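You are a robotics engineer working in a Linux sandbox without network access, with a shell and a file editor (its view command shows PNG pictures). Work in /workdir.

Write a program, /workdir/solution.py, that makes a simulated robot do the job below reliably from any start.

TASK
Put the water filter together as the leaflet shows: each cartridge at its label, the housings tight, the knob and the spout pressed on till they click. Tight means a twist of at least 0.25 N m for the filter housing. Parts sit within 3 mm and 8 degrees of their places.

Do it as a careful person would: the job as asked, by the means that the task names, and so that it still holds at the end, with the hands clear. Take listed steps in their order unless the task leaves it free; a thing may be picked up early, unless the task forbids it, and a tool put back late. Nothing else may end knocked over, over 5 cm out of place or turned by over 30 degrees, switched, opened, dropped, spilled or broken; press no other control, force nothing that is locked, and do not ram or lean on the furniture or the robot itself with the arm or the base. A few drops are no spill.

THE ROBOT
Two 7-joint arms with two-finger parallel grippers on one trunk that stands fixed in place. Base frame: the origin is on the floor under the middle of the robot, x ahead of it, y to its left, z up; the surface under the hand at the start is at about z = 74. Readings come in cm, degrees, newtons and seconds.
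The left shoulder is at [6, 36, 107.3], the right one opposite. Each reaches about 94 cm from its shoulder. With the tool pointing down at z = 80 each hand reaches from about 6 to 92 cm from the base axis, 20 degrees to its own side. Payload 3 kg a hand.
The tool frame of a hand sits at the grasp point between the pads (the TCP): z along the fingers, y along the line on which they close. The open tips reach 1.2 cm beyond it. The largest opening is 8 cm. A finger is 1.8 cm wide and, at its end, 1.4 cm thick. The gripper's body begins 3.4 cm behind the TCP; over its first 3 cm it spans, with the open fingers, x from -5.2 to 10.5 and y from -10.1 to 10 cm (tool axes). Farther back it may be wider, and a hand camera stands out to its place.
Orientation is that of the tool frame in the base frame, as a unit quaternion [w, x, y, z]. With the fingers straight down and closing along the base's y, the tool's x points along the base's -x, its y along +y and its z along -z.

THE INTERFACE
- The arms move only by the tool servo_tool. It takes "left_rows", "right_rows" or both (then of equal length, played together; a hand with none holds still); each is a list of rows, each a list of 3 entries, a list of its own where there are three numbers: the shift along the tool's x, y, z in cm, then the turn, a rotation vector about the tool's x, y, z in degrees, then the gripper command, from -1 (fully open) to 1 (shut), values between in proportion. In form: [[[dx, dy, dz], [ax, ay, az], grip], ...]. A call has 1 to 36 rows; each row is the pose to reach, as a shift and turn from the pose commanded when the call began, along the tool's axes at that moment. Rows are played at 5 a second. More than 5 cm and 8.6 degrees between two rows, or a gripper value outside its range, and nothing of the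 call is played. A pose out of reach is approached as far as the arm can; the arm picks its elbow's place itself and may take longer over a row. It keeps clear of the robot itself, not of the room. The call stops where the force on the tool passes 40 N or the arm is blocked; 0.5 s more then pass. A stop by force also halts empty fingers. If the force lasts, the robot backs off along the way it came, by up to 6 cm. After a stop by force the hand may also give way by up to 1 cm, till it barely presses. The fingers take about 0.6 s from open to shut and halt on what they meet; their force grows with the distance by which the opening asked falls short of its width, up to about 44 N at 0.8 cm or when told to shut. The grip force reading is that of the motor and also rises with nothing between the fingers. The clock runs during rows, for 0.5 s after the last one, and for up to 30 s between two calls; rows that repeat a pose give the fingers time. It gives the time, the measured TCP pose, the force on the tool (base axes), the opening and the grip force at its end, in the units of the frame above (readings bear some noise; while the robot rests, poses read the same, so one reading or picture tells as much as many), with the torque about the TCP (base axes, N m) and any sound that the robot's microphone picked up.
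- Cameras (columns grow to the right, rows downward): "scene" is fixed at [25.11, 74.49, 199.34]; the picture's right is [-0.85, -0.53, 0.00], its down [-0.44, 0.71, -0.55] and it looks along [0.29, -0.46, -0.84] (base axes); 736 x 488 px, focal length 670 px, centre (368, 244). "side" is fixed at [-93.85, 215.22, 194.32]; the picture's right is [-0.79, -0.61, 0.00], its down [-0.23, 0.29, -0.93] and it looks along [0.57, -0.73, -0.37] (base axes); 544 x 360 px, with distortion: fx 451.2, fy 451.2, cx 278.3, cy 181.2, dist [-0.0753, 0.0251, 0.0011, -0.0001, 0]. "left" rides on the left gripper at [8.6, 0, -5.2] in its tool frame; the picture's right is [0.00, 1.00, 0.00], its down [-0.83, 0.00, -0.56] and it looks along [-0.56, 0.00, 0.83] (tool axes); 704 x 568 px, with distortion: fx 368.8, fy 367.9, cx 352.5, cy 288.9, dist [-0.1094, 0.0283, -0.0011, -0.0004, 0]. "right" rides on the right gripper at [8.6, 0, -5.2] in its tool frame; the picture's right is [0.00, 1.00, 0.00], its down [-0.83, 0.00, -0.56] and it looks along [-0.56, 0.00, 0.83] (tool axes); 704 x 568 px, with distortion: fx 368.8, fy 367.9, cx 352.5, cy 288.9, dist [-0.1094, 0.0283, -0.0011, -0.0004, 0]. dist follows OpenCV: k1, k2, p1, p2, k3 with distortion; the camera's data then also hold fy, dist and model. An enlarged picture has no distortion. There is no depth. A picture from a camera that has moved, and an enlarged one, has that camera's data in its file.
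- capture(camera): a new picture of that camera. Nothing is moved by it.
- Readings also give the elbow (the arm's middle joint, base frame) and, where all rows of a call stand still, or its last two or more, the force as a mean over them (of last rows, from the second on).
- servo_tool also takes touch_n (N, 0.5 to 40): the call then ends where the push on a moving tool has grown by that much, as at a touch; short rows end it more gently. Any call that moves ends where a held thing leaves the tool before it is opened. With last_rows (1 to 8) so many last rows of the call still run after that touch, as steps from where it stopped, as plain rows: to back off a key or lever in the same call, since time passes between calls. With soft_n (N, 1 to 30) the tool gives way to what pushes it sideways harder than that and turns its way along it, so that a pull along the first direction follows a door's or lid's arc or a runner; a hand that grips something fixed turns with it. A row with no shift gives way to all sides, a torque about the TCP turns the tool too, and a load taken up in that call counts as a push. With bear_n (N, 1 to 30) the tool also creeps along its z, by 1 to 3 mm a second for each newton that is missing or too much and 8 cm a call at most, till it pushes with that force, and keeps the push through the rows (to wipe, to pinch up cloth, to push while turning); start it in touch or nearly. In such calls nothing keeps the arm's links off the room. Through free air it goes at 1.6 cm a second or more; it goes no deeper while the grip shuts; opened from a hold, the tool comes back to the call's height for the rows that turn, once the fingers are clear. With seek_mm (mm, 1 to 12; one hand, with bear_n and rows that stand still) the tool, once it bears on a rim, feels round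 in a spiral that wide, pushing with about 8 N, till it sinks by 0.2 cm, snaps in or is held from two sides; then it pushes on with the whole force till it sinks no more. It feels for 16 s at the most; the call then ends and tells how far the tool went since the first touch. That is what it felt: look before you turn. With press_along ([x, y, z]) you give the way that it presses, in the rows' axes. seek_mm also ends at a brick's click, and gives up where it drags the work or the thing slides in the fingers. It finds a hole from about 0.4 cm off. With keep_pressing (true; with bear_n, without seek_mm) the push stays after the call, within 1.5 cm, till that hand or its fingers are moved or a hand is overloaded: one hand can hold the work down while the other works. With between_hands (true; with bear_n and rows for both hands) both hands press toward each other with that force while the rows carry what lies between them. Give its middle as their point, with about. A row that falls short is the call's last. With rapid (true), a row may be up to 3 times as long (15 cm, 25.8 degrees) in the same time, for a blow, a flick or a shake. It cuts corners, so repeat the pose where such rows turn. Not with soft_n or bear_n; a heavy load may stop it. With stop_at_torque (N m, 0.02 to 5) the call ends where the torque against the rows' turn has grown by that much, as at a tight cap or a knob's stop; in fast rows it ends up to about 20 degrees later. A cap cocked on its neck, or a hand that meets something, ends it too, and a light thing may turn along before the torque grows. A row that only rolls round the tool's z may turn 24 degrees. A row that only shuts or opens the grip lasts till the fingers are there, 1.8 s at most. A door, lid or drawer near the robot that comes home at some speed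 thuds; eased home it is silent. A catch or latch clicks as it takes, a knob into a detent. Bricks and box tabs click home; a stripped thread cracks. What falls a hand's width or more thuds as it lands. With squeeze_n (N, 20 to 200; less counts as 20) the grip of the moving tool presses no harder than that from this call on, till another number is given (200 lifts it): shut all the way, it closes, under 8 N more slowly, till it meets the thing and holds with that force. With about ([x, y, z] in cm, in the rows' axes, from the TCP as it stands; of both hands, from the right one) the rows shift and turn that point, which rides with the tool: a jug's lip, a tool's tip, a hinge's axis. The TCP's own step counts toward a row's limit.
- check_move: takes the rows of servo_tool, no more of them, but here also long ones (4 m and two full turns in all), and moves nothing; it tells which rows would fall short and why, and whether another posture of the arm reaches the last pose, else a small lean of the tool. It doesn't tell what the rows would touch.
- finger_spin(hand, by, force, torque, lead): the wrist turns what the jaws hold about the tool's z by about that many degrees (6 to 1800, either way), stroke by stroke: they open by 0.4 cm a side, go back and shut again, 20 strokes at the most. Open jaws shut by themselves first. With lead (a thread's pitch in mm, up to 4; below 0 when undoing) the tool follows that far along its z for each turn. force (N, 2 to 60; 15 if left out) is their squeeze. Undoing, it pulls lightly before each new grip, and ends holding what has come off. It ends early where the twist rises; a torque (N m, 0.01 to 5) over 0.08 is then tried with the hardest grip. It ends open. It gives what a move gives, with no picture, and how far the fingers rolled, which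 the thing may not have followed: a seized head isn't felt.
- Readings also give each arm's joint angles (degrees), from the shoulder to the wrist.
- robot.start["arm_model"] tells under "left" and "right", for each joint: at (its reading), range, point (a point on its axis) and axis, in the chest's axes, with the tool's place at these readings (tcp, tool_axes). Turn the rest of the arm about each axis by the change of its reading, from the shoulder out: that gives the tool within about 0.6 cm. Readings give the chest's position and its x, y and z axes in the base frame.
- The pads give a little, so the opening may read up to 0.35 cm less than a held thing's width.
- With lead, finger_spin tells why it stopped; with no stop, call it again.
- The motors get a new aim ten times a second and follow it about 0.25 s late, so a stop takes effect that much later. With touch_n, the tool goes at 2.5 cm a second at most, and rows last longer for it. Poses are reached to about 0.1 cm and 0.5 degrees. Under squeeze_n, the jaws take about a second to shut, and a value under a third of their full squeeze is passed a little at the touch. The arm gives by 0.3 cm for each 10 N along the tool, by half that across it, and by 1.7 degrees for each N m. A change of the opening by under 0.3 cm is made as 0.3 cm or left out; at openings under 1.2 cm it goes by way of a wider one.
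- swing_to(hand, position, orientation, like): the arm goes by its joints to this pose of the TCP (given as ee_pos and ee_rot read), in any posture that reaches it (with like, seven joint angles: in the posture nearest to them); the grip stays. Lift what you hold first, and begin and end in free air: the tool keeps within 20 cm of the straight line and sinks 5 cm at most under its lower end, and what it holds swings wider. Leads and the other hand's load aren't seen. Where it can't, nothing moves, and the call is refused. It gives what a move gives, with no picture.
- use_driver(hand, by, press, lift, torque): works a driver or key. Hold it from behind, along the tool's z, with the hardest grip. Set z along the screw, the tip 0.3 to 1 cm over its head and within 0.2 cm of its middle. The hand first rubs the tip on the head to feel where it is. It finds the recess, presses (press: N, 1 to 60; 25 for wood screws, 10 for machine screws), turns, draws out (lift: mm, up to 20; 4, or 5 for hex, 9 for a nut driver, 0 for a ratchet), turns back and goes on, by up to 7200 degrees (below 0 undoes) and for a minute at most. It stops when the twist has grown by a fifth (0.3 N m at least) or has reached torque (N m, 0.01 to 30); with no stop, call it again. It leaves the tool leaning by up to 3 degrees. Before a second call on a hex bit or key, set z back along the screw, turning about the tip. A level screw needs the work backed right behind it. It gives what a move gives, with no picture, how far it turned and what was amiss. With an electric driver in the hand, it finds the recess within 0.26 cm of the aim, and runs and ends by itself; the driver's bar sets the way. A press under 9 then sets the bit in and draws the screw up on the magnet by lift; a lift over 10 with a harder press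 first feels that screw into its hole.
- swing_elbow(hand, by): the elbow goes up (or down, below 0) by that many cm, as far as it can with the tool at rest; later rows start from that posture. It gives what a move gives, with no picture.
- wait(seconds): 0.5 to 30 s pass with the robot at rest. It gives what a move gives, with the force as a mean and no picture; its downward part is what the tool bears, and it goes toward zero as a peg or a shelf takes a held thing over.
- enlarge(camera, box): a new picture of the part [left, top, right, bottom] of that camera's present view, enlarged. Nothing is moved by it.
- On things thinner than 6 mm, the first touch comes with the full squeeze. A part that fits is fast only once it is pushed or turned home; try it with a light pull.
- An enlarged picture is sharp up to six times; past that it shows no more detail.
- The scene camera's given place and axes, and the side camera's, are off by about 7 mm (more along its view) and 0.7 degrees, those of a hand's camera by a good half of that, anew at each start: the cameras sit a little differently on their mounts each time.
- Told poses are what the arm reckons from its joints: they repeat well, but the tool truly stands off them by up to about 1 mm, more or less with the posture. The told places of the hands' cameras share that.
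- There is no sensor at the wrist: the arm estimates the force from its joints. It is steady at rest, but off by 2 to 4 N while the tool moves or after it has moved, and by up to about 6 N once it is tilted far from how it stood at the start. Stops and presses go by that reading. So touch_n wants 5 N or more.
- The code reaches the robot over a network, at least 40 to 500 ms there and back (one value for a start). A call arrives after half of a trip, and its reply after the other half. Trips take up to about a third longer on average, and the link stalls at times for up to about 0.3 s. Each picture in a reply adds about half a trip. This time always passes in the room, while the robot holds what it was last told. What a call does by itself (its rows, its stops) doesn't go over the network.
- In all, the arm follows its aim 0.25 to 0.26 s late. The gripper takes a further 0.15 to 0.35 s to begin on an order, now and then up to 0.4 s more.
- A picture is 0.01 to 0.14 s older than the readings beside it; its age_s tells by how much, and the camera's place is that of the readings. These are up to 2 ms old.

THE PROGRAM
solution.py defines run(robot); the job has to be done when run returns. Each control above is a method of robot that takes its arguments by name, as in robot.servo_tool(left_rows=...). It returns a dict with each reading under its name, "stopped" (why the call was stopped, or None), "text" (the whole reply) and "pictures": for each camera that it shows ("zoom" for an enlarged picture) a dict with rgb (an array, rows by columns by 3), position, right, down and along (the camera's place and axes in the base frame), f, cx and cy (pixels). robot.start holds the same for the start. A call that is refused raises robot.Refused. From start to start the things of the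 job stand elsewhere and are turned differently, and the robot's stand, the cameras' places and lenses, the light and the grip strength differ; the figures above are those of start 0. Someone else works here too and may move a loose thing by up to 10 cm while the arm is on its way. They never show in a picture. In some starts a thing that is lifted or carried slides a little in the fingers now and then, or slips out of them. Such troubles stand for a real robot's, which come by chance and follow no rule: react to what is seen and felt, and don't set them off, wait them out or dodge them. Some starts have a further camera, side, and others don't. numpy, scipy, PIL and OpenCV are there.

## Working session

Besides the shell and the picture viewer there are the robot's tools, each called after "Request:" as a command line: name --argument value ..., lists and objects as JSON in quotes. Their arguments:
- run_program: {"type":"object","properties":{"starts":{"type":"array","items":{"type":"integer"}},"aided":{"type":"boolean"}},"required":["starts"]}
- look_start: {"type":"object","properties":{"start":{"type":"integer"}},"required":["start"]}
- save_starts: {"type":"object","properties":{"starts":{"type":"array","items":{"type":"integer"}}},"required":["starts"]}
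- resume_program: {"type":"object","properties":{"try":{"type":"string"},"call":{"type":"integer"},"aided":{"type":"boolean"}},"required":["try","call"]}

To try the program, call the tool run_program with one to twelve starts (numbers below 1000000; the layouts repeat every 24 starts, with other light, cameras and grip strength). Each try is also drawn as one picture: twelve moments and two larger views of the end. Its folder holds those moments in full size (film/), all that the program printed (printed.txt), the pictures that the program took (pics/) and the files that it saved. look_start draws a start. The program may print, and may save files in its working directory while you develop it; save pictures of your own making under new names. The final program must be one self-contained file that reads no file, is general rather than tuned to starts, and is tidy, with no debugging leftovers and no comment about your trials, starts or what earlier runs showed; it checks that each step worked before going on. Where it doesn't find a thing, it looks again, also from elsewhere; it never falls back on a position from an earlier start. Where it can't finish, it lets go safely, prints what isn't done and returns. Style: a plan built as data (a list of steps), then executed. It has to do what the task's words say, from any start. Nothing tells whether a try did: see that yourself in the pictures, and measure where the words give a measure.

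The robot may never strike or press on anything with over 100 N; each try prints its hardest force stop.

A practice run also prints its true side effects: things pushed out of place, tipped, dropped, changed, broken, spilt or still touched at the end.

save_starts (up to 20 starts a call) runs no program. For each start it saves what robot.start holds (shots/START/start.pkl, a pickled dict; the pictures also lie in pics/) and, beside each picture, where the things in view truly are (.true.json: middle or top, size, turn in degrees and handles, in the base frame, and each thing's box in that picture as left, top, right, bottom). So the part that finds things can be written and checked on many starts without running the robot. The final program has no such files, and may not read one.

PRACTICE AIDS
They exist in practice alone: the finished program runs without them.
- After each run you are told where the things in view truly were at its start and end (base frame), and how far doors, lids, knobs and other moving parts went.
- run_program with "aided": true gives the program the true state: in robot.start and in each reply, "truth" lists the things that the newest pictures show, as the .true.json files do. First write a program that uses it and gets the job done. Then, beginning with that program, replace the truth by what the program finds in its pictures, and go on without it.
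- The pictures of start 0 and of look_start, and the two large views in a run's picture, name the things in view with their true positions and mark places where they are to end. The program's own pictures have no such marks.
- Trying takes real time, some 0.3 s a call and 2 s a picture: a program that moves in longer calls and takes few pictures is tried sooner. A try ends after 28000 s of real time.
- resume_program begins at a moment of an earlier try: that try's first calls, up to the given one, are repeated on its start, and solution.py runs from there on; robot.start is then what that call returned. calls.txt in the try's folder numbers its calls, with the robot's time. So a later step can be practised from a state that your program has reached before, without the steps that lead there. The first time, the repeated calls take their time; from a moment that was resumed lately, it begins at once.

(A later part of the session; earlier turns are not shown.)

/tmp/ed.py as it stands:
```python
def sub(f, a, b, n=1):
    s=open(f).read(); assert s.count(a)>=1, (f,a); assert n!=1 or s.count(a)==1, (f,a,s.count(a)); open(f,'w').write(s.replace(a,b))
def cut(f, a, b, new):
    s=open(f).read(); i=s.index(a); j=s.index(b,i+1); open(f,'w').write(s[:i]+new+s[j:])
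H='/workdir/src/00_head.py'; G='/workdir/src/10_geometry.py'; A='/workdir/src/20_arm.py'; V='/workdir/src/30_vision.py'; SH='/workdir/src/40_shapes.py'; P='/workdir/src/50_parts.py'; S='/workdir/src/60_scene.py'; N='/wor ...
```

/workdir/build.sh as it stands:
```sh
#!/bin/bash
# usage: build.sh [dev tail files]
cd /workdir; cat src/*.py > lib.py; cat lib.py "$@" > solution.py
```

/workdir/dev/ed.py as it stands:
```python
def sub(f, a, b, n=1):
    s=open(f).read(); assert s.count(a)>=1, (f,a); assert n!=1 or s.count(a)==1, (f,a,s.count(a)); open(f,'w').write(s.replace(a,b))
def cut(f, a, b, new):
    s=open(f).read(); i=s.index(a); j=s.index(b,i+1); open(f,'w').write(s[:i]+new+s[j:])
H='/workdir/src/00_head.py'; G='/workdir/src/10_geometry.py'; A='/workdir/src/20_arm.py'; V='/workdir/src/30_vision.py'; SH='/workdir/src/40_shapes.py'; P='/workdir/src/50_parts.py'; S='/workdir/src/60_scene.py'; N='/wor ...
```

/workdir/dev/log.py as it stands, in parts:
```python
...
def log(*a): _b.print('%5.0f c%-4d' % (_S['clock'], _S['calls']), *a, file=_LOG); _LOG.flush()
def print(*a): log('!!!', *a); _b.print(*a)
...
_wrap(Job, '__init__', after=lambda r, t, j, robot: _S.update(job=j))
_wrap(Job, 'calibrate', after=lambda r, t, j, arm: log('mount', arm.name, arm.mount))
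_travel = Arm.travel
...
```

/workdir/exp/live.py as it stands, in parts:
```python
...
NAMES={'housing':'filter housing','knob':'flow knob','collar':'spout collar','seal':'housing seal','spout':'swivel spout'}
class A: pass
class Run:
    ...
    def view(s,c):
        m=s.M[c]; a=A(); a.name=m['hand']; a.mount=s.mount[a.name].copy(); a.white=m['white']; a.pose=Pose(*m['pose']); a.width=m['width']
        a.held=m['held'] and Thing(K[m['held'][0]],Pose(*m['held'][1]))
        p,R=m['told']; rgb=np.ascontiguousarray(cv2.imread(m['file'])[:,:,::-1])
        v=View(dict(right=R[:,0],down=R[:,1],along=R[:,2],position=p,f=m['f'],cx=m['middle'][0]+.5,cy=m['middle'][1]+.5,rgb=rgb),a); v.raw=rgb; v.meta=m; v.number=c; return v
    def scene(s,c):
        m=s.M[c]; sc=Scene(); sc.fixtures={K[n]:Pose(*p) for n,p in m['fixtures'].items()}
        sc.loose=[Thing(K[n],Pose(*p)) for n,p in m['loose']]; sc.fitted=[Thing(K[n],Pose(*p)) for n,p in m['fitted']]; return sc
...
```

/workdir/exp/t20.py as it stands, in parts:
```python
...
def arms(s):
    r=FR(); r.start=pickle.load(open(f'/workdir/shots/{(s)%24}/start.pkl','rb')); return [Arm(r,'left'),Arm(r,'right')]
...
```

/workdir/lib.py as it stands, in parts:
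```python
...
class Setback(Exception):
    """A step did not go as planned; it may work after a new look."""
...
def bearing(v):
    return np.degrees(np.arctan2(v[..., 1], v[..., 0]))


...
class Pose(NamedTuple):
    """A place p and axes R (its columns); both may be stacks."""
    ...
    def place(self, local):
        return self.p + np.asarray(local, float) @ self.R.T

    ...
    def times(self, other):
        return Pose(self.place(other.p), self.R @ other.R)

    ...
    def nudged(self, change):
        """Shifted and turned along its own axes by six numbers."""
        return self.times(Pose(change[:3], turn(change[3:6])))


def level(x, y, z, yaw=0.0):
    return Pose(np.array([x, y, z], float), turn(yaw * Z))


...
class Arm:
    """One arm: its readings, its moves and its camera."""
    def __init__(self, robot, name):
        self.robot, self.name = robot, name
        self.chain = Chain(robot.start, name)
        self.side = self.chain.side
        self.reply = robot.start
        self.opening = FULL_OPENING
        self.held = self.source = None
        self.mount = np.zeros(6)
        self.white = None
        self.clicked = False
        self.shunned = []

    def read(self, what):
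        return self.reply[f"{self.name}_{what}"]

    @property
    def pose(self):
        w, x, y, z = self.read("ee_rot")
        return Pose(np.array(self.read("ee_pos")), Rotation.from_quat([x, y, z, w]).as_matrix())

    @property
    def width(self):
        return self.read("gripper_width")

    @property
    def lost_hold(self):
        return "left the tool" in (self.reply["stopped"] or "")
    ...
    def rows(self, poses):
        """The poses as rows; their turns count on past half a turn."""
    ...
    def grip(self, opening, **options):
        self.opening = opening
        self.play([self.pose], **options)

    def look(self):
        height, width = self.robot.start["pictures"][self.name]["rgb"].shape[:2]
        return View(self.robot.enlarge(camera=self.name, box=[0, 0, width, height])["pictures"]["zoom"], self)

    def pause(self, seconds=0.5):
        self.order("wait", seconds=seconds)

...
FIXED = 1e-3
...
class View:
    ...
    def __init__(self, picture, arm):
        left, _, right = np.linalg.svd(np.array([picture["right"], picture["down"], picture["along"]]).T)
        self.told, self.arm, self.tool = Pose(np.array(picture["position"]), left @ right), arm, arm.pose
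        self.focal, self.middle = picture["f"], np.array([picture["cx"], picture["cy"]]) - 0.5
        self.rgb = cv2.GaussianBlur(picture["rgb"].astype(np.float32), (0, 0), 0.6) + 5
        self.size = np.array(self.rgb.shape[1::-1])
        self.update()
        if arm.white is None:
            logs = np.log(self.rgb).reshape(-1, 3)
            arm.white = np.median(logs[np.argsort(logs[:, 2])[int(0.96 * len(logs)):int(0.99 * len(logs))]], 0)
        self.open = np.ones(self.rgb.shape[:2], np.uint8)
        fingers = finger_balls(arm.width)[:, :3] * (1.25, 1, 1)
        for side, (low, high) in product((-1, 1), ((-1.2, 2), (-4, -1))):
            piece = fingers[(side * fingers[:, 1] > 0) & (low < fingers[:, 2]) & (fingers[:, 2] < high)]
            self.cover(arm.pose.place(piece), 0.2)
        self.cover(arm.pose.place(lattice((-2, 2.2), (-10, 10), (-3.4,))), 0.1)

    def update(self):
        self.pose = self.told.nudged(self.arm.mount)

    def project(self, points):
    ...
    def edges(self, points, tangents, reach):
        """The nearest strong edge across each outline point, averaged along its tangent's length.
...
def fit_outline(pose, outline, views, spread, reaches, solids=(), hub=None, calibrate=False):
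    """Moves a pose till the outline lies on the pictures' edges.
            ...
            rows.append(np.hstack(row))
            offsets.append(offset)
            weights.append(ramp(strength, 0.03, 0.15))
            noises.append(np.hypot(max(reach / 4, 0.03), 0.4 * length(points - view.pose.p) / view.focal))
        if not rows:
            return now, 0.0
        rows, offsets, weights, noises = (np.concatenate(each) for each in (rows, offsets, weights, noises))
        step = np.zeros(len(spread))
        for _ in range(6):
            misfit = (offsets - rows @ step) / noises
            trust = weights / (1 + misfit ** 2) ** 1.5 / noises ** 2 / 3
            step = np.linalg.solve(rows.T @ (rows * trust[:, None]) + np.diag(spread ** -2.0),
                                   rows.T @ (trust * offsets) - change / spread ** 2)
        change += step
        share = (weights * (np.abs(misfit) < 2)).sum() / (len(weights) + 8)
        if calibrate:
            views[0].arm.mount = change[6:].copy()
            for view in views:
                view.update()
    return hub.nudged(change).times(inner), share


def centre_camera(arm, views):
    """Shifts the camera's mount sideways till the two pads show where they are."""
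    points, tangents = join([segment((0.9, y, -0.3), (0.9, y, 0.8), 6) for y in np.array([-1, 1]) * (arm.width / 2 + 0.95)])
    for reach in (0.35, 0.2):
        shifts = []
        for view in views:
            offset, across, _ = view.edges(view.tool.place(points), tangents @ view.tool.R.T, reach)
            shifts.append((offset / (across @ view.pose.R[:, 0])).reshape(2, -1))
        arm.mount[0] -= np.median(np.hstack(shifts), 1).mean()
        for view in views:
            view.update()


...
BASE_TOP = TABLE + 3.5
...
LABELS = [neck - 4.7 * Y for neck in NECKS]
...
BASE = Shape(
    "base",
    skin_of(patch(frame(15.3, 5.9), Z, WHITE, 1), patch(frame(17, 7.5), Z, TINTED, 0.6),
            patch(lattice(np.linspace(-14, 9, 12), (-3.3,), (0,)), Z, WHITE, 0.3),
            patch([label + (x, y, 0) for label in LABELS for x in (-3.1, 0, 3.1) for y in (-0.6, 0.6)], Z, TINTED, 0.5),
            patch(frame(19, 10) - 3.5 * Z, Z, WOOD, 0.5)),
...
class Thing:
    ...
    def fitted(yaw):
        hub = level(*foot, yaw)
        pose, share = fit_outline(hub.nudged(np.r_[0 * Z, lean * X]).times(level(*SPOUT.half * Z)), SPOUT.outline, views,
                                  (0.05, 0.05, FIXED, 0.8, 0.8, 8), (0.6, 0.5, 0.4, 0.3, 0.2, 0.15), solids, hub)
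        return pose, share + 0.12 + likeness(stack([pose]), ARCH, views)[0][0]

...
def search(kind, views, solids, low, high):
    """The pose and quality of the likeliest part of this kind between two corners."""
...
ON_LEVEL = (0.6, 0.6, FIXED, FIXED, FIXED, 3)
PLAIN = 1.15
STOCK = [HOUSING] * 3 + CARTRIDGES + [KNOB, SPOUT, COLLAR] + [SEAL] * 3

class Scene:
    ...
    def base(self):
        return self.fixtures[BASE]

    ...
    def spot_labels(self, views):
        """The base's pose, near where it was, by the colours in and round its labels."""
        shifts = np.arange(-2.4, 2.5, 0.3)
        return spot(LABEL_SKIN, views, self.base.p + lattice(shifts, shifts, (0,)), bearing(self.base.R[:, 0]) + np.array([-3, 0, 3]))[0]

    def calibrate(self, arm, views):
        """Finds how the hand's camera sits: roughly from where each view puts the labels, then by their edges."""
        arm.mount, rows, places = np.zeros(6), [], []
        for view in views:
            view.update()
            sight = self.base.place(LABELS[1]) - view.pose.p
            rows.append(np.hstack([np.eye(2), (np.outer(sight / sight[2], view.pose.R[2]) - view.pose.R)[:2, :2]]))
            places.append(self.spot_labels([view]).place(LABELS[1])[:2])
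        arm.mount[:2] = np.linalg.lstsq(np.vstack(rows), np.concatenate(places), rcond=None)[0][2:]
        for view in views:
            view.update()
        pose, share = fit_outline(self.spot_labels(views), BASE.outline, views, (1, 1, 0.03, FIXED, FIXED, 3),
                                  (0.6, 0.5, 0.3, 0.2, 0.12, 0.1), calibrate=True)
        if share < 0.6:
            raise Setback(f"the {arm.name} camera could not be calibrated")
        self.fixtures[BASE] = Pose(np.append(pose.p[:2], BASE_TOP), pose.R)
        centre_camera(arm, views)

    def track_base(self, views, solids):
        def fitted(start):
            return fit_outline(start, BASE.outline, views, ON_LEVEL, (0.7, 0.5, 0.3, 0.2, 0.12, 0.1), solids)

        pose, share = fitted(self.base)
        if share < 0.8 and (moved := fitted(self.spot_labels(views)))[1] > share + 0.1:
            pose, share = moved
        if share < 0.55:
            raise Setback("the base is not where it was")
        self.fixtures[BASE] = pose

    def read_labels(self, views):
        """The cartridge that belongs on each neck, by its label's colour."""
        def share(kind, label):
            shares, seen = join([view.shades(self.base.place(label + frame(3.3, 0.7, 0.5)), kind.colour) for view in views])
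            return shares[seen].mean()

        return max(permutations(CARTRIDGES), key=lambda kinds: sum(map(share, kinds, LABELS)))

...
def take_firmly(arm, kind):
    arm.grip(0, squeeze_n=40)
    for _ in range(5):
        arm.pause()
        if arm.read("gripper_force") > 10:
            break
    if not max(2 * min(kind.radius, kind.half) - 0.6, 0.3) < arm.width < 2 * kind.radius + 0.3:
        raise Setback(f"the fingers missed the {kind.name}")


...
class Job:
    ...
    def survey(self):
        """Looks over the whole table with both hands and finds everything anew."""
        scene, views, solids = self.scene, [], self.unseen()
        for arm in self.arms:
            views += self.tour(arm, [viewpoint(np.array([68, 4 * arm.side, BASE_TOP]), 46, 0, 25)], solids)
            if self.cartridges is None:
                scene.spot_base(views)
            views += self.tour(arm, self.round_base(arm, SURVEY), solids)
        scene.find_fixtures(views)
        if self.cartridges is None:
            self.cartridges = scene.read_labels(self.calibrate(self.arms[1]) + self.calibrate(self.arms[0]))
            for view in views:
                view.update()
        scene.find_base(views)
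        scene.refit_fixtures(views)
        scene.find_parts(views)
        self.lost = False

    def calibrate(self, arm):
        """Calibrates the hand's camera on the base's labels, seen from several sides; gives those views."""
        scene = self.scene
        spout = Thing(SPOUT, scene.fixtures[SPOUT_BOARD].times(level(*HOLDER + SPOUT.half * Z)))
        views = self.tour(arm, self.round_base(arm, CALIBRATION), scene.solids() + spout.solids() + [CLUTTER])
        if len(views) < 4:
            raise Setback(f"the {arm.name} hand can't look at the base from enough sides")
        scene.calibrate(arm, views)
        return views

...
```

View /workdir/v/a.png

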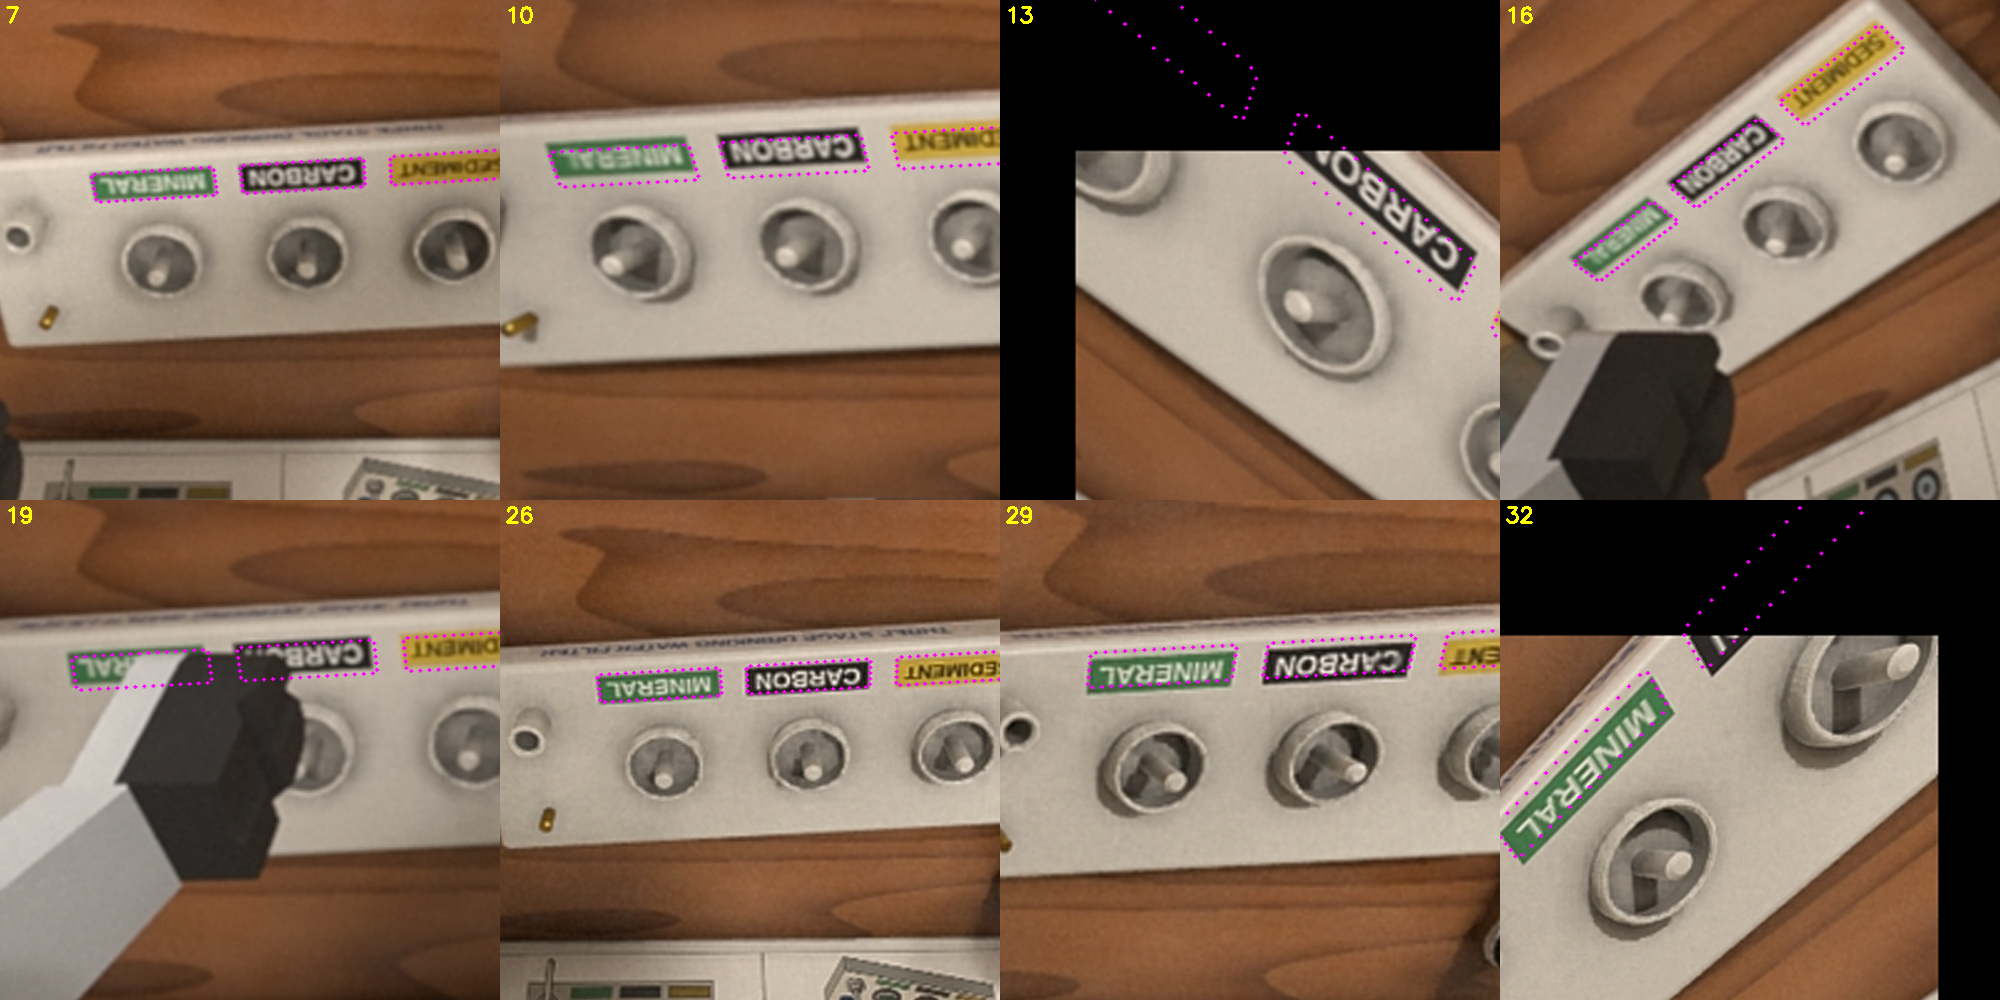

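```bash
cd /workdir && cat > /tmp/e5.py <<'EOF'
exec(open('/workdir/dev/ed.py').read())
cut(S,'    def calibrate(self, arm, views):','    def track_base(self','''    def calibrate(self, arm, close, far):
        """Finds how the hand's camera sits: roughly from where each close view puts the labels, then by their edges."""
        arm.mount, rows, places = np.zeros(6), [], []
        for view in close:
            sight = self.base.place(LABELS[1]) - view.pose.p
            rows.append(np.hstack([np.eye(2), (np.outer(sight / sight[2], view.pose.R[2]) - view.pose.R)[:2, :2]]))
            places.append(self.spot_labels([view]).place(LABELS[1])[:2])
        arm.mount[:2] = np.linalg.lstsq(np.vstack(rows), np.concatenate(places), rcond=None)[0][2:]
        pose = self.spot_labels(close)
        for views in (close, close + far):
            pose, share = fit_outline(pose, BASE.outline, views, (1, 1, 0.03, FIXED, FIXED, 3), BASE_REACHES, calibrate=True)
        if share < 0.6:
            raise Setback(f"the {arm.name} camera could not be calibrated")
        self.fixtures[BASE] = Pose(np.append(pose.p[:2], BASE_TOP), pose.R)
        centre_camera(arm, close)

''')
sub(S,"ON_LEVEL, (0.7, 0.5, 0.3, 0.2, 0.12, 0.1), solids)\n\n        pose, share = fitted(self.base)","ON_LEVEL, BASE_REACHES, solids)\n\n        pose, share = fitted(self.base)")
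sub(S,"PLAIN = 1.15\n","BASE_REACHES = (0.7, 0.5, 0.3, 0.2, 0.12, 0.1)\nPLAIN = 1.15\n")
# the view's pose follows the mount by itself
sub(V,'''    def update(self):
        self.pose = self.told.nudged(self.arm.mount)
''','''    @property
    def pose(self):
        return self.told.times(self.arm.mounted)
''')
sub(V,"        self.update()\n        if arm.white","        if arm.white")
sub(V,'''            views[0].arm.mount = change[6:].copy()
            for view in views:
                view.update()
''','''            views[0].arm.remount(change[6:])
''')
sub(V,'''        arm.mount[0] -= np.median(np.hstack(shifts), 1).mean()
        for view in views:
            view.update()
''','''        arm.remount(arm.mount - np.eye(6)[0] * np.median(np.hstack(shifts), 1).mean())
''')
sub(S,"        arm.mount, rows, places = np.zeros(6), [], []\n","        arm.remount(np.zeros(6))\n        rows, places = [], []\n")
sub(S,"        arm.mount[:2] = np.linalg.lstsq(np.vstack(rows), np.concatenate(places), rcond=None)[0][2:]\n","        arm.remount(np.pad(np.linalg.lstsq(np.vstack(rows), np.concatenate(places), rcond=None)[0][2:], (0, 4)))\n")
sub(A,"        self.mount = np.zeros(6)\n","        self.mount, self.mounted = np.zeros(6), level(0, 0, 0)\n")
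sub(A,"    def look(self):\n",'''    def remount(self, mount):
        """Takes note of how far the camera is shifted and turned from its told place."""
        self.mount, self.mounted = mount.copy(), level(0, 0, 0).nudged(mount)

    def look(self):
''')
sub(J,'''            self.cartridges = scene.read_labels(self.calibrate(self.arms[1]) + self.calibrate(self.arms[0]))
            for view in views:
                view.update()
''','''            self.cartridges = scene.read_labels(self.calibrate(self.arms[1], views) + self.calibrate(self.arms[0], views))
''')
sub(J,"def calibrate(self, arm):","def calibrate(self, arm, surveyed):")
sub(J,"scene.calibrate(arm, views)","scene.calibrate(arm, views, [view for view in surveyed if view.arm is arm])")
sub('/workdir/dev/log.py',"lambda r, t, j, arm: log('mount'","lambda r, t, j, arm, _: log('mount'")
sub('/workdir/exp/live.py',"class A: pass","class A: remount=Arm.remount")
sub('/workdir/exp/live.py',"a.mount=s.mount[a.name].copy();","a.remount(s.mount[a.name]);")
EOF
python /tmp/e5.py && ./build.sh dev/log.py && cat > exp/t35.py <<'EOF'
from live import *
import time, lib, re
def calib_calls(R):
    out=[]; C=sorted(R.M)
    for l in open(R.d+'/log.txt'):
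        if 'fit calibrate' in l:
            first=int(re.search(r'\[(\d+),',l).group(1)); last=int(re.search(r'c(\d+)',l).group(1))
            out.append([c for c in C if first<=c<=last])
    return out[:2]
for name in sys.argv[1:]:
    R=Run(name); cc=calib_calls(R); far=[R.view(c) for c in sorted(R.M) if c<cc[0][0]]; sc=R.scene(cc[0][0]); o=[]
    old=fit_outline(sc.spot_labels(far),BASE.outline,far,ON_LEVEL,BASE_REACHES)[1]
    for cs in cc:
        vs=[R.view(c) for c in cs]; arm=vs[0].arm; was=arm.mount.copy(); f=[v for v in far if v.arm.name==arm.name]
        for v in vs+f: v.arm=arm
        fo=lib.fit_outline; got={}
        def spy(*a,**k):
            r=fo(*a,**k); got['share']=r[1]; return r
        lib.fit_outline=spy; sc.calibrate(arm,vs,f); lib.fit_outline=fo
        o.append('%.2f d%s %s %.2f'%(got['share'],arm.mount-was,sc.base.p[:2],bearing(sc.base.R[:,0])))
    print(name[-2:],'old %.2f new %.2f'%(old,fit_outline(sc.base,BASE.outline,far,ON_LEVEL,BASE_REACHES)[1]),*o,flush=True)
EOF
cd exp && export OMP_NUM_THREADS=1 OPENBLAS_NUM_THREADS=1 && (python t35.py 031_start7{2,3,4,5,6,7} 028_start2{4,6}  > /tmp/a.txt 2>&1 & python t35.py 031_start{78,79,80,81,82,83} 028_start3{2,4} > /tmp/b.txt 2>&1; wait; cat /tmp/a.txt /tmp/b.txt)
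```

```text
72 old 0.99 new 0.99 0.99 d[ 0.03  0.03  0.03  0.06 -0.08  0.11] [68.56  4.52] -83.76 0.99 d[0.03 0.01 0.03 0.05 0.02 0.26] [68.53  4.61] -83.76
73 old 0.53 new 0.94 0.99 d[-0.08  0.02  0.02  0.02  0.16 -0.46] [74.29 -1.01] -86.09 0.97 d[-0.12 -0.01  0.08 -0.02  0.18 -0.78] [74.22 -0.92] -85.94
74 old 0.77 new 0.82 0.99 d[ 0.01  0.02  0.01  0.06 -0.01  0.08] [ 67.93 -11.  ] -81.04 0.98 d[ 0.03  0.05  0.1   0.11 -0.01  0.26] [ 67.95 -11.02] -80.91
75 old 0.79 new 0.97 0.99 d[-0.02  0.03 -0.    0.05 -0.01 -0.24] [65.81 -0.13] -90.02 0.99 d[ 0.01 -0.01  0.05 -0.    0.03  0.13] [65.72 -0.05] -89.96
76 old 0.75 new 0.99 0.99 d[-0.01  0.01  0.02 -0.01 -0.06 -0.23] [66.57 -1.25] -85.38 0.99 d[-0.04  0.01  0.04  0.03  0.08 -0.27] [66.56 -1.24] -85.30
77 old 0.99 new 0.99 0.99 d[ 0.   -0.04  0.01 -0.09 -0.02 -0.01] [ 64.71 -11.17] -88.12 0.99 d[ 0.01 -0.02  0.02 -0.05 -0.09 -0.08] [ 64.79 -11.11] -88.09
24 old 0.97 new 0.89 0.99 d[ 0.03 -0.01  0.04  0.   -0.02  0.23] [68.65  4.57] -83.85 0.99 d[-0.01 -0.03  0.03 -0.06  0.03  0.  ] [68.48  4.49] -83.82
26 old 0.96 new 0.99 0.99 d[ 0.04  0.03 -0.    0.04 -0.15  0.05] [ 67.88 -11.09] -81.06 0.99 d[-0.04  0.01  0.06  0.06  0.11 -0.17] [ 67.94 -11.12] -80.98
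78 old 0.97 new 0.98 0.99 d[ 0.01  0.02  0.03  0.04 -0.04  0.  ] [68.07  0.1 ] -93.55 0.98 d[ 0.02 -0.01  0.06  0.   -0.03  0.12] [68.05  0.09] -93.58
79 old 0.98 new 0.99 0.99 d[ 0.02 -0.02  0.03 -0.03  0.    0.16] [68.7  -0.55] -84.84 0.99 d[-0.03 -0.    0.05  0.    0.08 -0.15] [68.62 -0.63] -84.89
80 old 0.98 new 0.99 0.99 d[ 0.03  0.03  0.01  0.05 -0.05  0.18] [65.09  4.77] -95.49 0.99 d[-0.03  0.04 -0.01  0.04  0.07 -0.17] [65.06  4.72] -95.44
81 old 0.99 new 0.99 0.99 d[-0.02 -0.02  0.   -0.05 -0.   -0.18] [72.18 -5.99] -88.51 0.99 d[ 0.02 -0.01  0.03  0.01 -0.03  0.14] [72.23 -5.93] -88.56
82 old 0.97 new 0.99 0.99 d[ 0.01  0.    0.03  0.01 -0.07  0.01] [ 63.48 -11.72] -89.68 0.99 d[ 0.01 -0.03  0.08 -0.01  0.02  0.15] [ 63.41 -11.69] -89.64
83 old 0.83 new 0.93 0.98 d[ 0.03  0.04  0.04  0.07 -0.15  0.05] [69.06 -0.68] -84.62 0.99 d[ 0.    0.02  0.01  0.04 -0.01 -0.01] [69.2  -0.87] -84.68
32 old 0.94 new 0.93 0.99 d[ 0.   -0.    0.03 -0.03 -0.05 -0.05] [65.01  4.82] -95.47 0.99 d[ 0.02 -0.02  0.04 -0.05 -0.05  0.12] [65.01  4.69] -95.49
34 old 0.74 new 0.95 0.99 d[ 0.01 -0.01  0.03 -0.03 -0.05  0.05] [ 63.48 -11.68] -89.63 0.99 d[-0.03  0.02  0.09  0.04  0.05 -0.23] [ 63.36 -11.79] -89.64
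```

```bash
cd /workdir && for s in 73 75 76 78 83; do echo == $s; grep -B3 -A9 "passed its limit" runs/031_start$s/log.txt | cut -c1-150 | grep -v "swing\|fit track_base" | awk '/wait/{if(w++>0) next} !/wait/{w=0} {print}' | head -16; done; echo; grep -h -A1 "fit confirm seal" runs/031_start*/log.txt | grep -c confirm; grep -h "squeeze_n': 40" runs/031_start*/log.txt | awk '{ if (match($0,/75\.[0-9]*\]/)) print substr($0,RSTART,RLENGTH-1), $(NF-2), $NF}' | awk '$2<1' | sort | tr '\n' ';'
```

```text
== 73
  518 c354    fit confirm seal [354] share 0.81 moved [0.1  0.06 0.  ] [-0. -0.  0.] at [59.88 17.6  74.2 ] TRUE d [-0.18  0.   -0.  ] tilt 0 yaw -101
  521 c355       servo r {'touch_n': 9} [59.2  15.06 76.81] F [1.3, 0.3, 1.3] w 1.71 gf 0.1 
  523 c356       servo r {'touch_n': 7} [59.21 15.17 75.32] F [1.0, 0.9, 2.5] w 1.71 gf 0.1 
  528 c361       servo r {'squeeze_n': 40} [59.19 15.22 75.24] F [0.2, 0.0, 2.3] w 0.88 gf 0.0 stopped in row 1 (right hand): the force on the tool pa
  540 c371    see_held seal [371] share 0.74 moved [-0.05  0.01  0.06] [-1.23 -0.81  0.  ] TRUE d [-0.14  0.01 -0.01] tilt 2 yaw -82.0 est tilt 1.5 ya
  544 c374       servo r {'touch_n': 7} [74.71 -8.48 81.72] F [0.3, 1.4, 1.2] w 0.53 gf 42.9 
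  557 c386    fit check_seat seal [383, 386] share 0.82 moved [-0.05 -0.03  0.05] [ 1.39  1.43 -0.  ] at [74.53 -6.01 77.75] TRUE d [-0.03  0.01 -0.05
  557 c386    fit check_seat seal [383, 386] share 0.34 moved [-0.13  0.22  0.07] [ 3.58 -1.2  -0.35] at [74.47 -6.16 78.47] TRUE d [ 0.03  0.16 -0.77
  557 c386    fit check_seat seal [383, 386] share 0.38 moved [-0.3   0.15 -0.25] [ 2.21  1.61 -0.31] at [74.64 -6.01 78.15] TRUE d [-0.14  0.01 -0.45
  557 c386    fit check_seat seal [383, 386] share 0.41 moved [-0.11 -0.19 -0.37] [-3.01  1.64  0.41] at [74.81 -5.95 78.03] TRUE d [-0.31 -0.05 -0.33
--
  612 c417    fit confirm seal [417] share 0.79 moved [0.1 0.2 0. ] [ 0. -0.  0.] at [60.91 26.42 74.2 ] TRUE d [-0.11 -0.22 -0.  ] tilt 0 yaw -98.0 
  614 c418       servo l {'touch_n': 9} [61.35 23.88 76.82] F [1.7, 3.7, 0.3] w 1.66 gf 0.1 
  616 c419       servo l {'touch_n': 7} [61.15 23.77 75.3 ] F [1.7, 1.3, -0.4] w 1.66 gf 0.2 
  620 c423       servo l {'squeeze_n': 40} [61.31 23.8  75.27] F [-0.7, 0.8, 0.3] w 0.69 gf 0.0 stopped in row 1 (left hand): the force on the tool pa
  627 c429  !!! seal round neck 2: the seal slipped out of the fingers
== 75
 1355 c641    see_held knob [641] share 0.74 moved [-0.03  0.02  0.02] [-0.   -0.41 -0.  ] TRUE d [-0.   -0.01  0.1 ] tilt 0 yaw -90.0 est tilt 0.5 ya
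 1360 c644       servo r {'touch_n': 6} [ 68.8  -12.77  79.59] F [-0.9, 1.0, -1.3] w 2.74 gf 24.3 stopped in row 10 (right hand): the force on the too
 1363 c645       servo r {'bear_n': 25, 'press_along': [-0.35, -0.0, 0.94]} [ 68.96 -12.83  78.95] F [-2.1, 0.2, -1.1] w 2.74 gf 24.0 stopped in row 9
 1376 c654  ===== collar over the socket real 3594 cpu 170
 1376 c654    move fit t left collar [54.3  -6.45 74.7 ] cost 3.0 pick[tw 15 lean 19] put[tw 20 lean 19] [ 62.49 -12.45  79.2 ] 1.0s
 1397 c667    track collar [54.15 -6.46 74.7 ] tilt 0 TRUE d [ 0.05 -0.04  0.  ] tilt 0 yaw 49.0 0.3s
 1397 c667    move fit t left collar [54.15 -6.46 74.7 ] cost 2.9 pick[tw 15 lean 20] put[tw 20 lean 19] [ 62.49 -12.45  79.2 ] 1.1s
== 76
  203 c120    fit confirm seal [120] share 0.81 moved [ 0.01 -0.01  0.  ] [ 0. -0. -0.] at [49.35 21.47 74.2 ] TRUE d [-0.05  0.03 -0.  ] tilt 0 yaw -
  206 c121       servo r {'touch_n': 9} [49.36 23.98 76.79] F [0.0, 0.1, 1.9] w 1.73 gf 0.0 
  208 c122       servo r {'touch_n': 7} [49.35 24.11 75.28] F [0.1, -0.5, 1.2] w 1.73 gf 0.1 
  214 c127       servo r {'squeeze_n': 40} [49.36 24.02 75.26] F [0.3, 0.5, 0.9] w 0.84 gf 0.2 stopped in row 1 (right hand): the force on the tool pa
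  227 c136    see_held seal [136] share 0.72 moved [-0.07  0.    0.02] [ 0.4  -0.82 -0.  ] TRUE d [-0.09  0.05 -0.05] tilt 1 yaw -85.0 est tilt 1.2 ya
  230 c138       servo r {'touch_n': 7} [66.82 -3.66 81.69] F [-0.7, 0.4, -0.1] w 0.53 gf 43.6 
  244 c148    fit check_seat seal [144, 148] share 0.89 moved [ 0.01  0.01 -0.  ] [ 0.78  0.23 -0.  ] at [66.96 -6.19 77.7 ] TRUE d [ 0.04 -0.01  0.  
  244 c148    fit check_seat seal [144, 148] share 0.77 moved [-0.03  0.4  -0.65] [-10.38  -1.37  -0.14] at [66.96 -6.19 77.75] TRUE d [ 0.04 -0.01 -0
  244 c148    fit check_seat seal [144, 148] share 0.67 moved [-0.37  0.19 -0.7 ] [-1.71 -3.28  0.03] at [66.94 -6.18 77.7 ] TRUE d [ 0.06 -0.02 -0.  
  244 c148    fit check_seat seal [144, 148] share 0.44 moved [-0.02 -0.06 -0.32] [-2.87  5.09 -0.13] at [67.26 -6.03 78.08] TRUE d [-0.26 -0.17 -0.38
== 78
  191 c119    fit confirm seal [119] share 0.81 moved [-0.01 -0.   -0.  ] [-0.  0. -0.] at [55.43 15.93 74.2 ] TRUE d [-0.03 -0.03  0.  ] tilt 0 yaw -
  194 c120       servo r {'touch_n': 9} [54.83 18.38 76.88] F [-2.5, 0.1, -1.9] w 1.73 gf 0.1 
  195 c121       servo r {'touch_n': 7} [54.66 18.39 75.32] F [-2.9, -0.8, -2.4] w 1.73 gf 0.0 
  200 c126       servo r {'squeeze_n': 40} [54.74 18.45 75.27] F [-0.9, 0.4, -1.4] w 1.25 gf 0.0 stopped in row 1 (right hand): the force on the tool 
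  212 c136    see_held seal [136] share 0.74 moved [ 0.02 -0.    0.14] [ 0.02 -0.27  0.  ] TRUE d [-0.05 -0.06 -0.04] tilt 0 yaw -116.0 est tilt 0.3 y
  216 c139       servo r {'touch_n': 7} [67.97 -2.32 81.83] F [0.2, -1.5, -0.4] w 0.55 gf 24.6 
  230 c150    fit check_seat seal [146, 150] share 0.85 moved [ 0.03  0.02 -0.  ] [ 1.1   0.99 -0.  ] at [67.76 -4.87 77.7 ] TRUE d [-0.06 -0.03  0.  
  230 c150    fit check_seat seal [146, 150] share 0.61 moved [ 0.03  0.4  -0.45] [-2.55 -1.46 -0.4 ] at [67.74 -4.89 77.95] TRUE d [-0.04 -0.01 -0.25
  230 c150    fit check_seat seal [146, 150] share 0.66 moved [-0.34  0.25 -0.69] [-3.27 -2.26  0.37] at [67.73 -4.85 77.71] TRUE d [-0.03 -0.05 -0.01
== 83
  372 c177    fit confirm seal [177] share 0.81 moved [-0.02  0.02 -0.  ] [-0.  0. -0.] at [51.57 23.41 74.2 ] TRUE d [ 0.13 -0.01  0.  ] tilt 0 yaw -
  376 c178       servo r {'touch_n': 9} [51.59 20.85 76.77] F [0.4, 1.5, 1.8] w 1.66 gf 0.1 
  378 c179       servo r {'touch_n': 7} [51.52 20.85 75.35] F [1.3, 0.0, 1.5] w 1.66 gf 0.0 
  385 c184       servo r {'squeeze_n': 40} [51.55 20.9  75.28] F [0.7, 1.1, 0.0] w 1.38 gf 0.1 stopped in row 1 (right hand): the force on the tool pa
  395 c190  !!! seal round neck 2: the seal slipped out of the fingers
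  474 c238    standing_spout 0 [202, 205, 208] q 1.42 yaw -90.2 TRUE d [ 0.16 -0.17 -0.03] tilt 1 yaw -90.0
  474 c238  parts (25 s cpu, total 119)
  474 c238       housing [ 73.22 -25.81  78.05] tilt 90 TRUE d [ 0.08 -0.19  0.05] tilt 89 yaw -82.0
  474 c238       housing [ 90.73 -32.34  76.85] tilt 90 TRUE d [-0.13 -0.26  0.05] tilt 89 yaw -153.0

77
75.21 0.54 28.3;75.21 0.54 28.9;75.21 0.54 40.8;75.22 0.53 24.3;75.22 0.54 30.9;75.22 0.54 40.8;75.23 0.51 40.9;75.23 0.52 35.1;75.23 0.53 44.5;75.23 0.54 28.1;75.23 0.55 25.2;75.23 0.56 25.4;75.24 0.53 23.6;75.24 0.54 28.0;75.24 0.54 28.1;75.24 0.54 28.8;75.24 0.54 30.8;75.24 0.54 31.0;75.24 0.55 24.7;75.25 0.52 35.4;75.25 0.53 23.8;75.25 0.54 27.9;75.26 0.53 39.6;75.26 0.53 40.4;75.26 0.57 25.1;75.27 0.53 44.2;75.27 0.55 25.0;75.31 0.52 34.8;75.48 0.58 27.9;
```

```bash
cd /workdir && python - <<'EOF'
exec(open('/workdir/dev/ed.py').read())
sub(F,'''    arm.grip(0, squeeze_n=40)
    for _ in range(5):
        arm.pause()
        if arm.read("gripper_force") > 10:
            break
''','''    for _ in range(6):
        arm.grip(0, squeeze_n=40)
        if arm.read("gripper_force") > 10:
            break
    arm.pause()
''')
EOF
for s in 72 74 75 76 77 78 79 80 81 82 83; do echo == $s; sed -n '/===== spout/,$p' runs/031_start$s/log.txt | grep "see_held\|fit track_base\|touch_n': 6\|move" | grep -v "confirm\|fit track " | sed 's/stopped in.*//; s/servo//' | cut -c12-230 | tail -n +2 | head -5; done
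```

```text
== 72
   move fit t right spout [ 65.   -35.78  83.3 ] cost 5.3 pick[tw 181 lean 0] put[tw 182 lean 0] [65.73 -7.9  91.3 ] 0.2s
   see_held spout [1065] share 0.55 moved [ 0.03  0.09 -0.  ] [-0.63  0.29 -0.  ] TRUE d [ 0.05  0.1  -0.07] tilt 1 yaw -87.0 est tilt 0.5 yaw -87.0
   fit track_base base [1065] share 0.69 moved [-0.03 -0.1  -0.  ] [ 0.   -0.   -0.19] at [68.3   4.66 77.5 ] TRUE d [ 0.    0.14 -0.4 ] tilt 0 yaw -87.0 yaw -87.2
   fit track_base base [1065] share 0.69 moved [-0.1   0.09 -0.  ] [ 0.   -0.    0.42] at [68.32  4.65 77.5 ] TRUE d [-0.02  0.15 -0.4 ] tilt 0 yaw -87.0 yaw -87.4
       r {'touch_n': 6} [65.64 -7.98 91.34] F [1.5, -1.4, 1.2] w 1.12 gf 41.3 
== 74
   move fit t right spout [ 65.61 -51.54  83.3 ] cost 6.3 pick[tw 179 lean 9] put[tw 186 lean 10] [ 66.14 -23.99  91.3 ] 0.2s
   see_held spout [749] share 0.58 moved [ 0.03  0.01 -0.01] [ 0.06  0.36 -0.  ] TRUE d [ 0.15 -0.08 -0.02] tilt 1 yaw -81.0 est tilt 0.4 yaw -82.7
   fit track_base base [749] share 0.68 moved [ 0.04  0.08 -0.  ] [ 0.   -0.   -0.01] at [ 67.93 -11.1   77.5 ] TRUE d [-0.03 -0.1  -0.4 ] tilt 0 yaw -83.0 yaw -83.2
   fit track_base base [749] share 0.68 moved [ 0.26 -0.14 -0.  ] [-0.  -0.  -2.4] at [ 67.75 -11.02  77.5 ] TRUE d [ 0.15 -0.18 -0.4 ] tilt 0 yaw -83.0 yaw -81.9
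       r {'touch_n': 6} [ 66.21 -23.91  91.32] F [-1.5, 0.6, 0.4] w 1.16 gf 28.0 
== 75
   move fit t right spout [ 65.2  -40.51  83.3 ] cost 5.5 pick[tw 180 lean 0] put[tw 178 lean 0] [ 61.95 -12.44  91.3 ] 0.1s
   see_held spout [718] share 0.62 moved [-0.01  0.09 -0.  ] [-0.69  0.02  0.  ] TRUE d [ 0.01  0.12 -0.06] tilt 1 yaw -92.0 est tilt 0.5 yaw -91.9
   fit track_base base [718] share 0.67 moved [ 0.15 -0.2  -0.  ] [-0.   -0.   -0.24] at [65.75 -0.25 77.5 ] TRUE d [-0.05  0.15 -0.4 ] tilt 0 yaw -92.0 yaw -92.1
   fit track_base base [718] share 0.29 moved [ 0.23 -0.28 -0.  ] [-0. -0. -1.] at [64.9   0.24 77.5 ] TRUE d [ 0.8  -0.34 -0.4 ] tilt 0 yaw -92.0 yaw -85.1
       r {'touch_n': 6} [ 62.07 -12.66  91.29] F [0.1, -1.2, -2.9] w 1.14 gf 23.7 
== 76
   move fit t right spout [ 65.95 -39.94  83.3 ] cost 5.6 pick[tw 182 lean 8] put[tw 181 lean 10] [ 63.56 -13.7   91.12] 0.1s
       r {'touch_n': 6} [ 65.46 -39.94  88.92] F [0.8, -0.1, 0.5] w 1.15 gf 43.9 
   fit track_base base [1004, 1007, 1010] share 0.75 moved [-0.11  0.12  0.  ] [0.   0.   0.36] at [66.45 -1.07 77.5 ] TRUE d [ 0.05 -0.13 -0.4 ] tilt 0 yaw -89.0 yaw -88.5
   fit track_base base [1004, 1007, 1010] share 0.79 moved [0.06 0.06 0.  ] [0.   0.   0.24] at [66.5  -1.15 77.5 ] TRUE d [ 0.   -0.05 -0.4 ] tilt 0 yaw -89.0 yaw -88.5
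   move fit t right spout [ 65.92 -39.91  83.3 ] cost 11.3 pick[tw 181 lean 10] put[tw 181 lean 10] [ 63.56 -13.47  90.76] 0.2s
== 77
   move fit t right spout [ 65.11 -50.52  83.3 ] cost 6.6 pick[tw 180 lean 9] put[tw 179 lean 9] [ 61.22 -23.73  91.3 ] 0.2s
   see_held spout [749] share 0.63 moved [-0.04  0.07  0.01] [-0.33 -0.22 -0.  ] TRUE d [ 0.12  0.08 -0.07] tilt 1 yaw -91.0 est tilt 0.2 yaw -89.8
   fit track_base base [749] share 0.71 moved [-0.05 -0.1   0.  ] [-0.    0.    0.06] at [ 64.5  -11.35  77.5 ] TRUE d [ 0.    0.05 -0.4 ] tilt 0 yaw -90.0 yaw -90.3
   fit track_base base [749] share 0.71 moved [ 0.26 -0.04 -0.  ] [-0.    0.   -1.98] at [ 64.45 -11.32  77.5 ] TRUE d [ 0.05  0.02 -0.4 ] tilt 0 yaw -90.0 yaw -89.9
       r {'touch_n': 6} [ 61.19 -23.77  91.34] F [-0.6, -0.7, 2.4] w 1.14 gf 40.2 
== 78
   move fit t right spout [ 66.2  -41.42  83.3 ] cost 5.8 pick[tw 182 lean 9] put[tw 173 lean 10] [ 63.1  -11.92  91.3 ] 0.2s
   see_held spout [768] share 0.58 moved [-0.01 -0.02  0.  ] [ 0.5  -0.08 -0.  ] TRUE d [0.04 0.07 0.01] tilt 1 yaw -98.0 est tilt 0.6 yaw -96.0
   fit track_base base [768] share 0.70 moved [ 0.09 -0.07 -0.  ] [-0.   -0.   -0.19] at [67.8   0.09 77.5 ] TRUE d [-0.1  -0.09 -0.4 ] tilt 0 yaw -97.0 yaw -96.5
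   fit track_base base [768] share 0.70 moved [-0.02  0.12 -0.  ] [ 0.   -0.    0.46] at [67.78  0.07 77.5 ] TRUE d [-0.08 -0.07 -0.4 ] tilt 0 yaw -97.0 yaw -96.6
       r {'touch_n': 6} [ 63.19 -12.01  91.35] F [1.2, -0.3, -2.1] w 1.14 gf 25.1 
== 79
   move fit t right spout [ 65.2  -40.41  83.3 ] cost 5.6 pick[tw 181 lean 9] put[tw 180 lean 9] [ 64.79 -13.5   91.3 ] 0.2s
   see_held spout [720] share 0.54 moved [-0.03  0.03  0.01] [-0.08 -0.26 -0.  ] TRUE d [ 0.05  0.04 -0.02] tilt 0 yaw -91.0 est tilt 0.3 yaw -89.5
   fit track_base base [720] share 0.69 moved [ 0.05  0.07 -0.  ] [ 0.   -0.    0.23] at [68.   -0.92 77.5 ] TRUE d [-0.1  -0.08 -0.4 ] tilt 0 yaw -90.0 yaw -89.4
   fit track_base base [720] share 0.69 moved [ 0.1  -0.13 -0.  ] [ 0.   -0.   -0.55] at [67.97 -0.89 77.5 ] TRUE d [-0.07 -0.11 -0.4 ] tilt 0 yaw -90.0 yaw -89.1
       r {'touch_n': 6} [ 64.92 -13.4   93.05] F [0.8, 1.6, -1.7] w 1.15 gf 27.7 
== 80
   move fit t right spout [ 65.11 -35.56  83.3 ] cost 5.3 pick[tw 180 lean 0] put[tw 170 lean 0] [59.54 -7.04 91.27] 0.1s
   see_held spout [778] share 0.57 moved [-0.07 -0.11  0.  ] [ 0.96 -0.55 -0.  ] TRUE d [ 0.18  0.01 -0.  ] tilt 1 yaw -100.0 est tilt 1.3 yaw -98.3
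   fit track_base base [778] share 0.62 moved [0.05 0.08 0.  ] [-0.    0.    0.36] at [64.79  4.84 77.5 ] TRUE d [ 0.01 -0.04 -0.4 ] tilt 0 yaw -99.0 yaw -98.9
   fit track_base base [778] share 0.62 moved [-0.04 -0.18 -0.  ] [-0.   -0.   -0.06] at [64.79  4.88 77.5 ] TRUE d [ 0.01 -0.08 -0.4 ] tilt 0 yaw -99.0 yaw -98.8
       r {'touch_n': 6} [59.62 -6.94 93.15] F [-1.0, 0.7, 1.2] w 1.13 gf 35.1 
== 81
   fit track_base base [659, 662, 665] share 0.99 moved [ 0.02  0.06 -0.  ] [ 0.   -0.    0.05] at [71.83 -5.97 77.5 ] TRUE d [-0.03 -0.03 -0.4 ] tilt 0 yaw -90.0 yaw -90.1
   move fit t right spout [ 70.08 -45.53  83.3 ] cost 5.7 pick[tw 178 lean 10] put[tw 179 lean 10] [ 68.57 -18.46  91.3 ] 0.1s
   move fit t right spout [ 70.05 -45.33  83.3 ] cost 6.4 pick[tw 184 lean 9] put[tw 179 lean 10] [ 68.57 -18.46  91.3 ] 0.2s
   see_held spout [710] share 0.70 moved [-0.    0.05  0.  ] [-0.27 -0.05 -0.  ] TRUE d [0.11 0.11 0.  ] tilt 0 yaw -90.0 est tilt 0.2 yaw -89.8
   fit track_base base [710] share 0.70 moved [-0.01 -0.09  0.  ] [-0.    0.    0.02] at [71.82 -6.06 77.5 ] TRUE d [-0.02  0.06 -0.4 ] tilt 0 yaw -90.0 yaw -90.1
== 82
   move fit t right spout [ 64.58 -49.86  83.3 ] cost 6.5 pick[tw 181 lean 9] put[tw 178 lean 10] [ 59.82 -24.11  91.3 ] 0.2s
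   see_held spout [633] share 0.54 moved [-0.   0.1  0. ] [-0.84 -0.11  0.  ] TRUE d [-0.01 -0.02 -0.09] tilt 1 yaw -90.0 est tilt 0.9 yaw -91.1
   fit track_base base [633] share 0.70 moved [-0.04 -0.09 -0.  ] [ 0.   -0.    0.01] at [ 63.38 -11.8   77.5 ] TRUE d [-0.08  0.1  -0.4 ] tilt 0 yaw -92.0 yaw -91.6
   fit track_base base [633] share 0.70 moved [ 0.04  0.06 -0.  ] [ 0.   -0.   -0.49] at [ 63.37 -11.79  77.5 ] TRUE d [-0.07  0.09 -0.4 ] tilt 0 yaw -92.0 yaw -91.5
       r {'touch_n': 6} [ 59.79 -24.21  91.36] F [0.0, 2.2, 1.3] w 1.16 gf 30.6 
== 83
   move fit t right spout [ 65.04 -40.34  83.3 ] cost 5.6 pick[tw 181 lean 9] put[tw 183 lean 10] [ 66.55 -13.57  91.32] 0.3s
   see_held spout [892] share 0.30 moved [ 0.04 -0.06 -0.01] [ 0.57  0.46 -0.  ] TRUE d [-0.12 -0.09 -1.92] tilt 2 yaw -86.0 est tilt 0.8 yaw -85.7
   fit track_base base [892] share 0.67 moved [-0.11  0.18 -0.  ] [ 0.   -0.   -0.37] at [68.84 -0.69 77.5 ] TRUE d [ 0.06 -0.21 -0.4 ] tilt 0 yaw -86.0 yaw -86.4
   fit track_base base [892] share 0.67 moved [ 0.21 -0.11 -0.  ] [ 0.   -0.   -1.89] at [68.68 -0.65 77.5 ] TRUE d [ 0.22 -0.25 -0.4 ] tilt 0 yaw -86.0 yaw -85.5
       r {'touch_n': 6} [ 66.35 -13.41  93.1 ] F [0.1, 0.6, 0.2] w 1.12 gf 24.8 
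```

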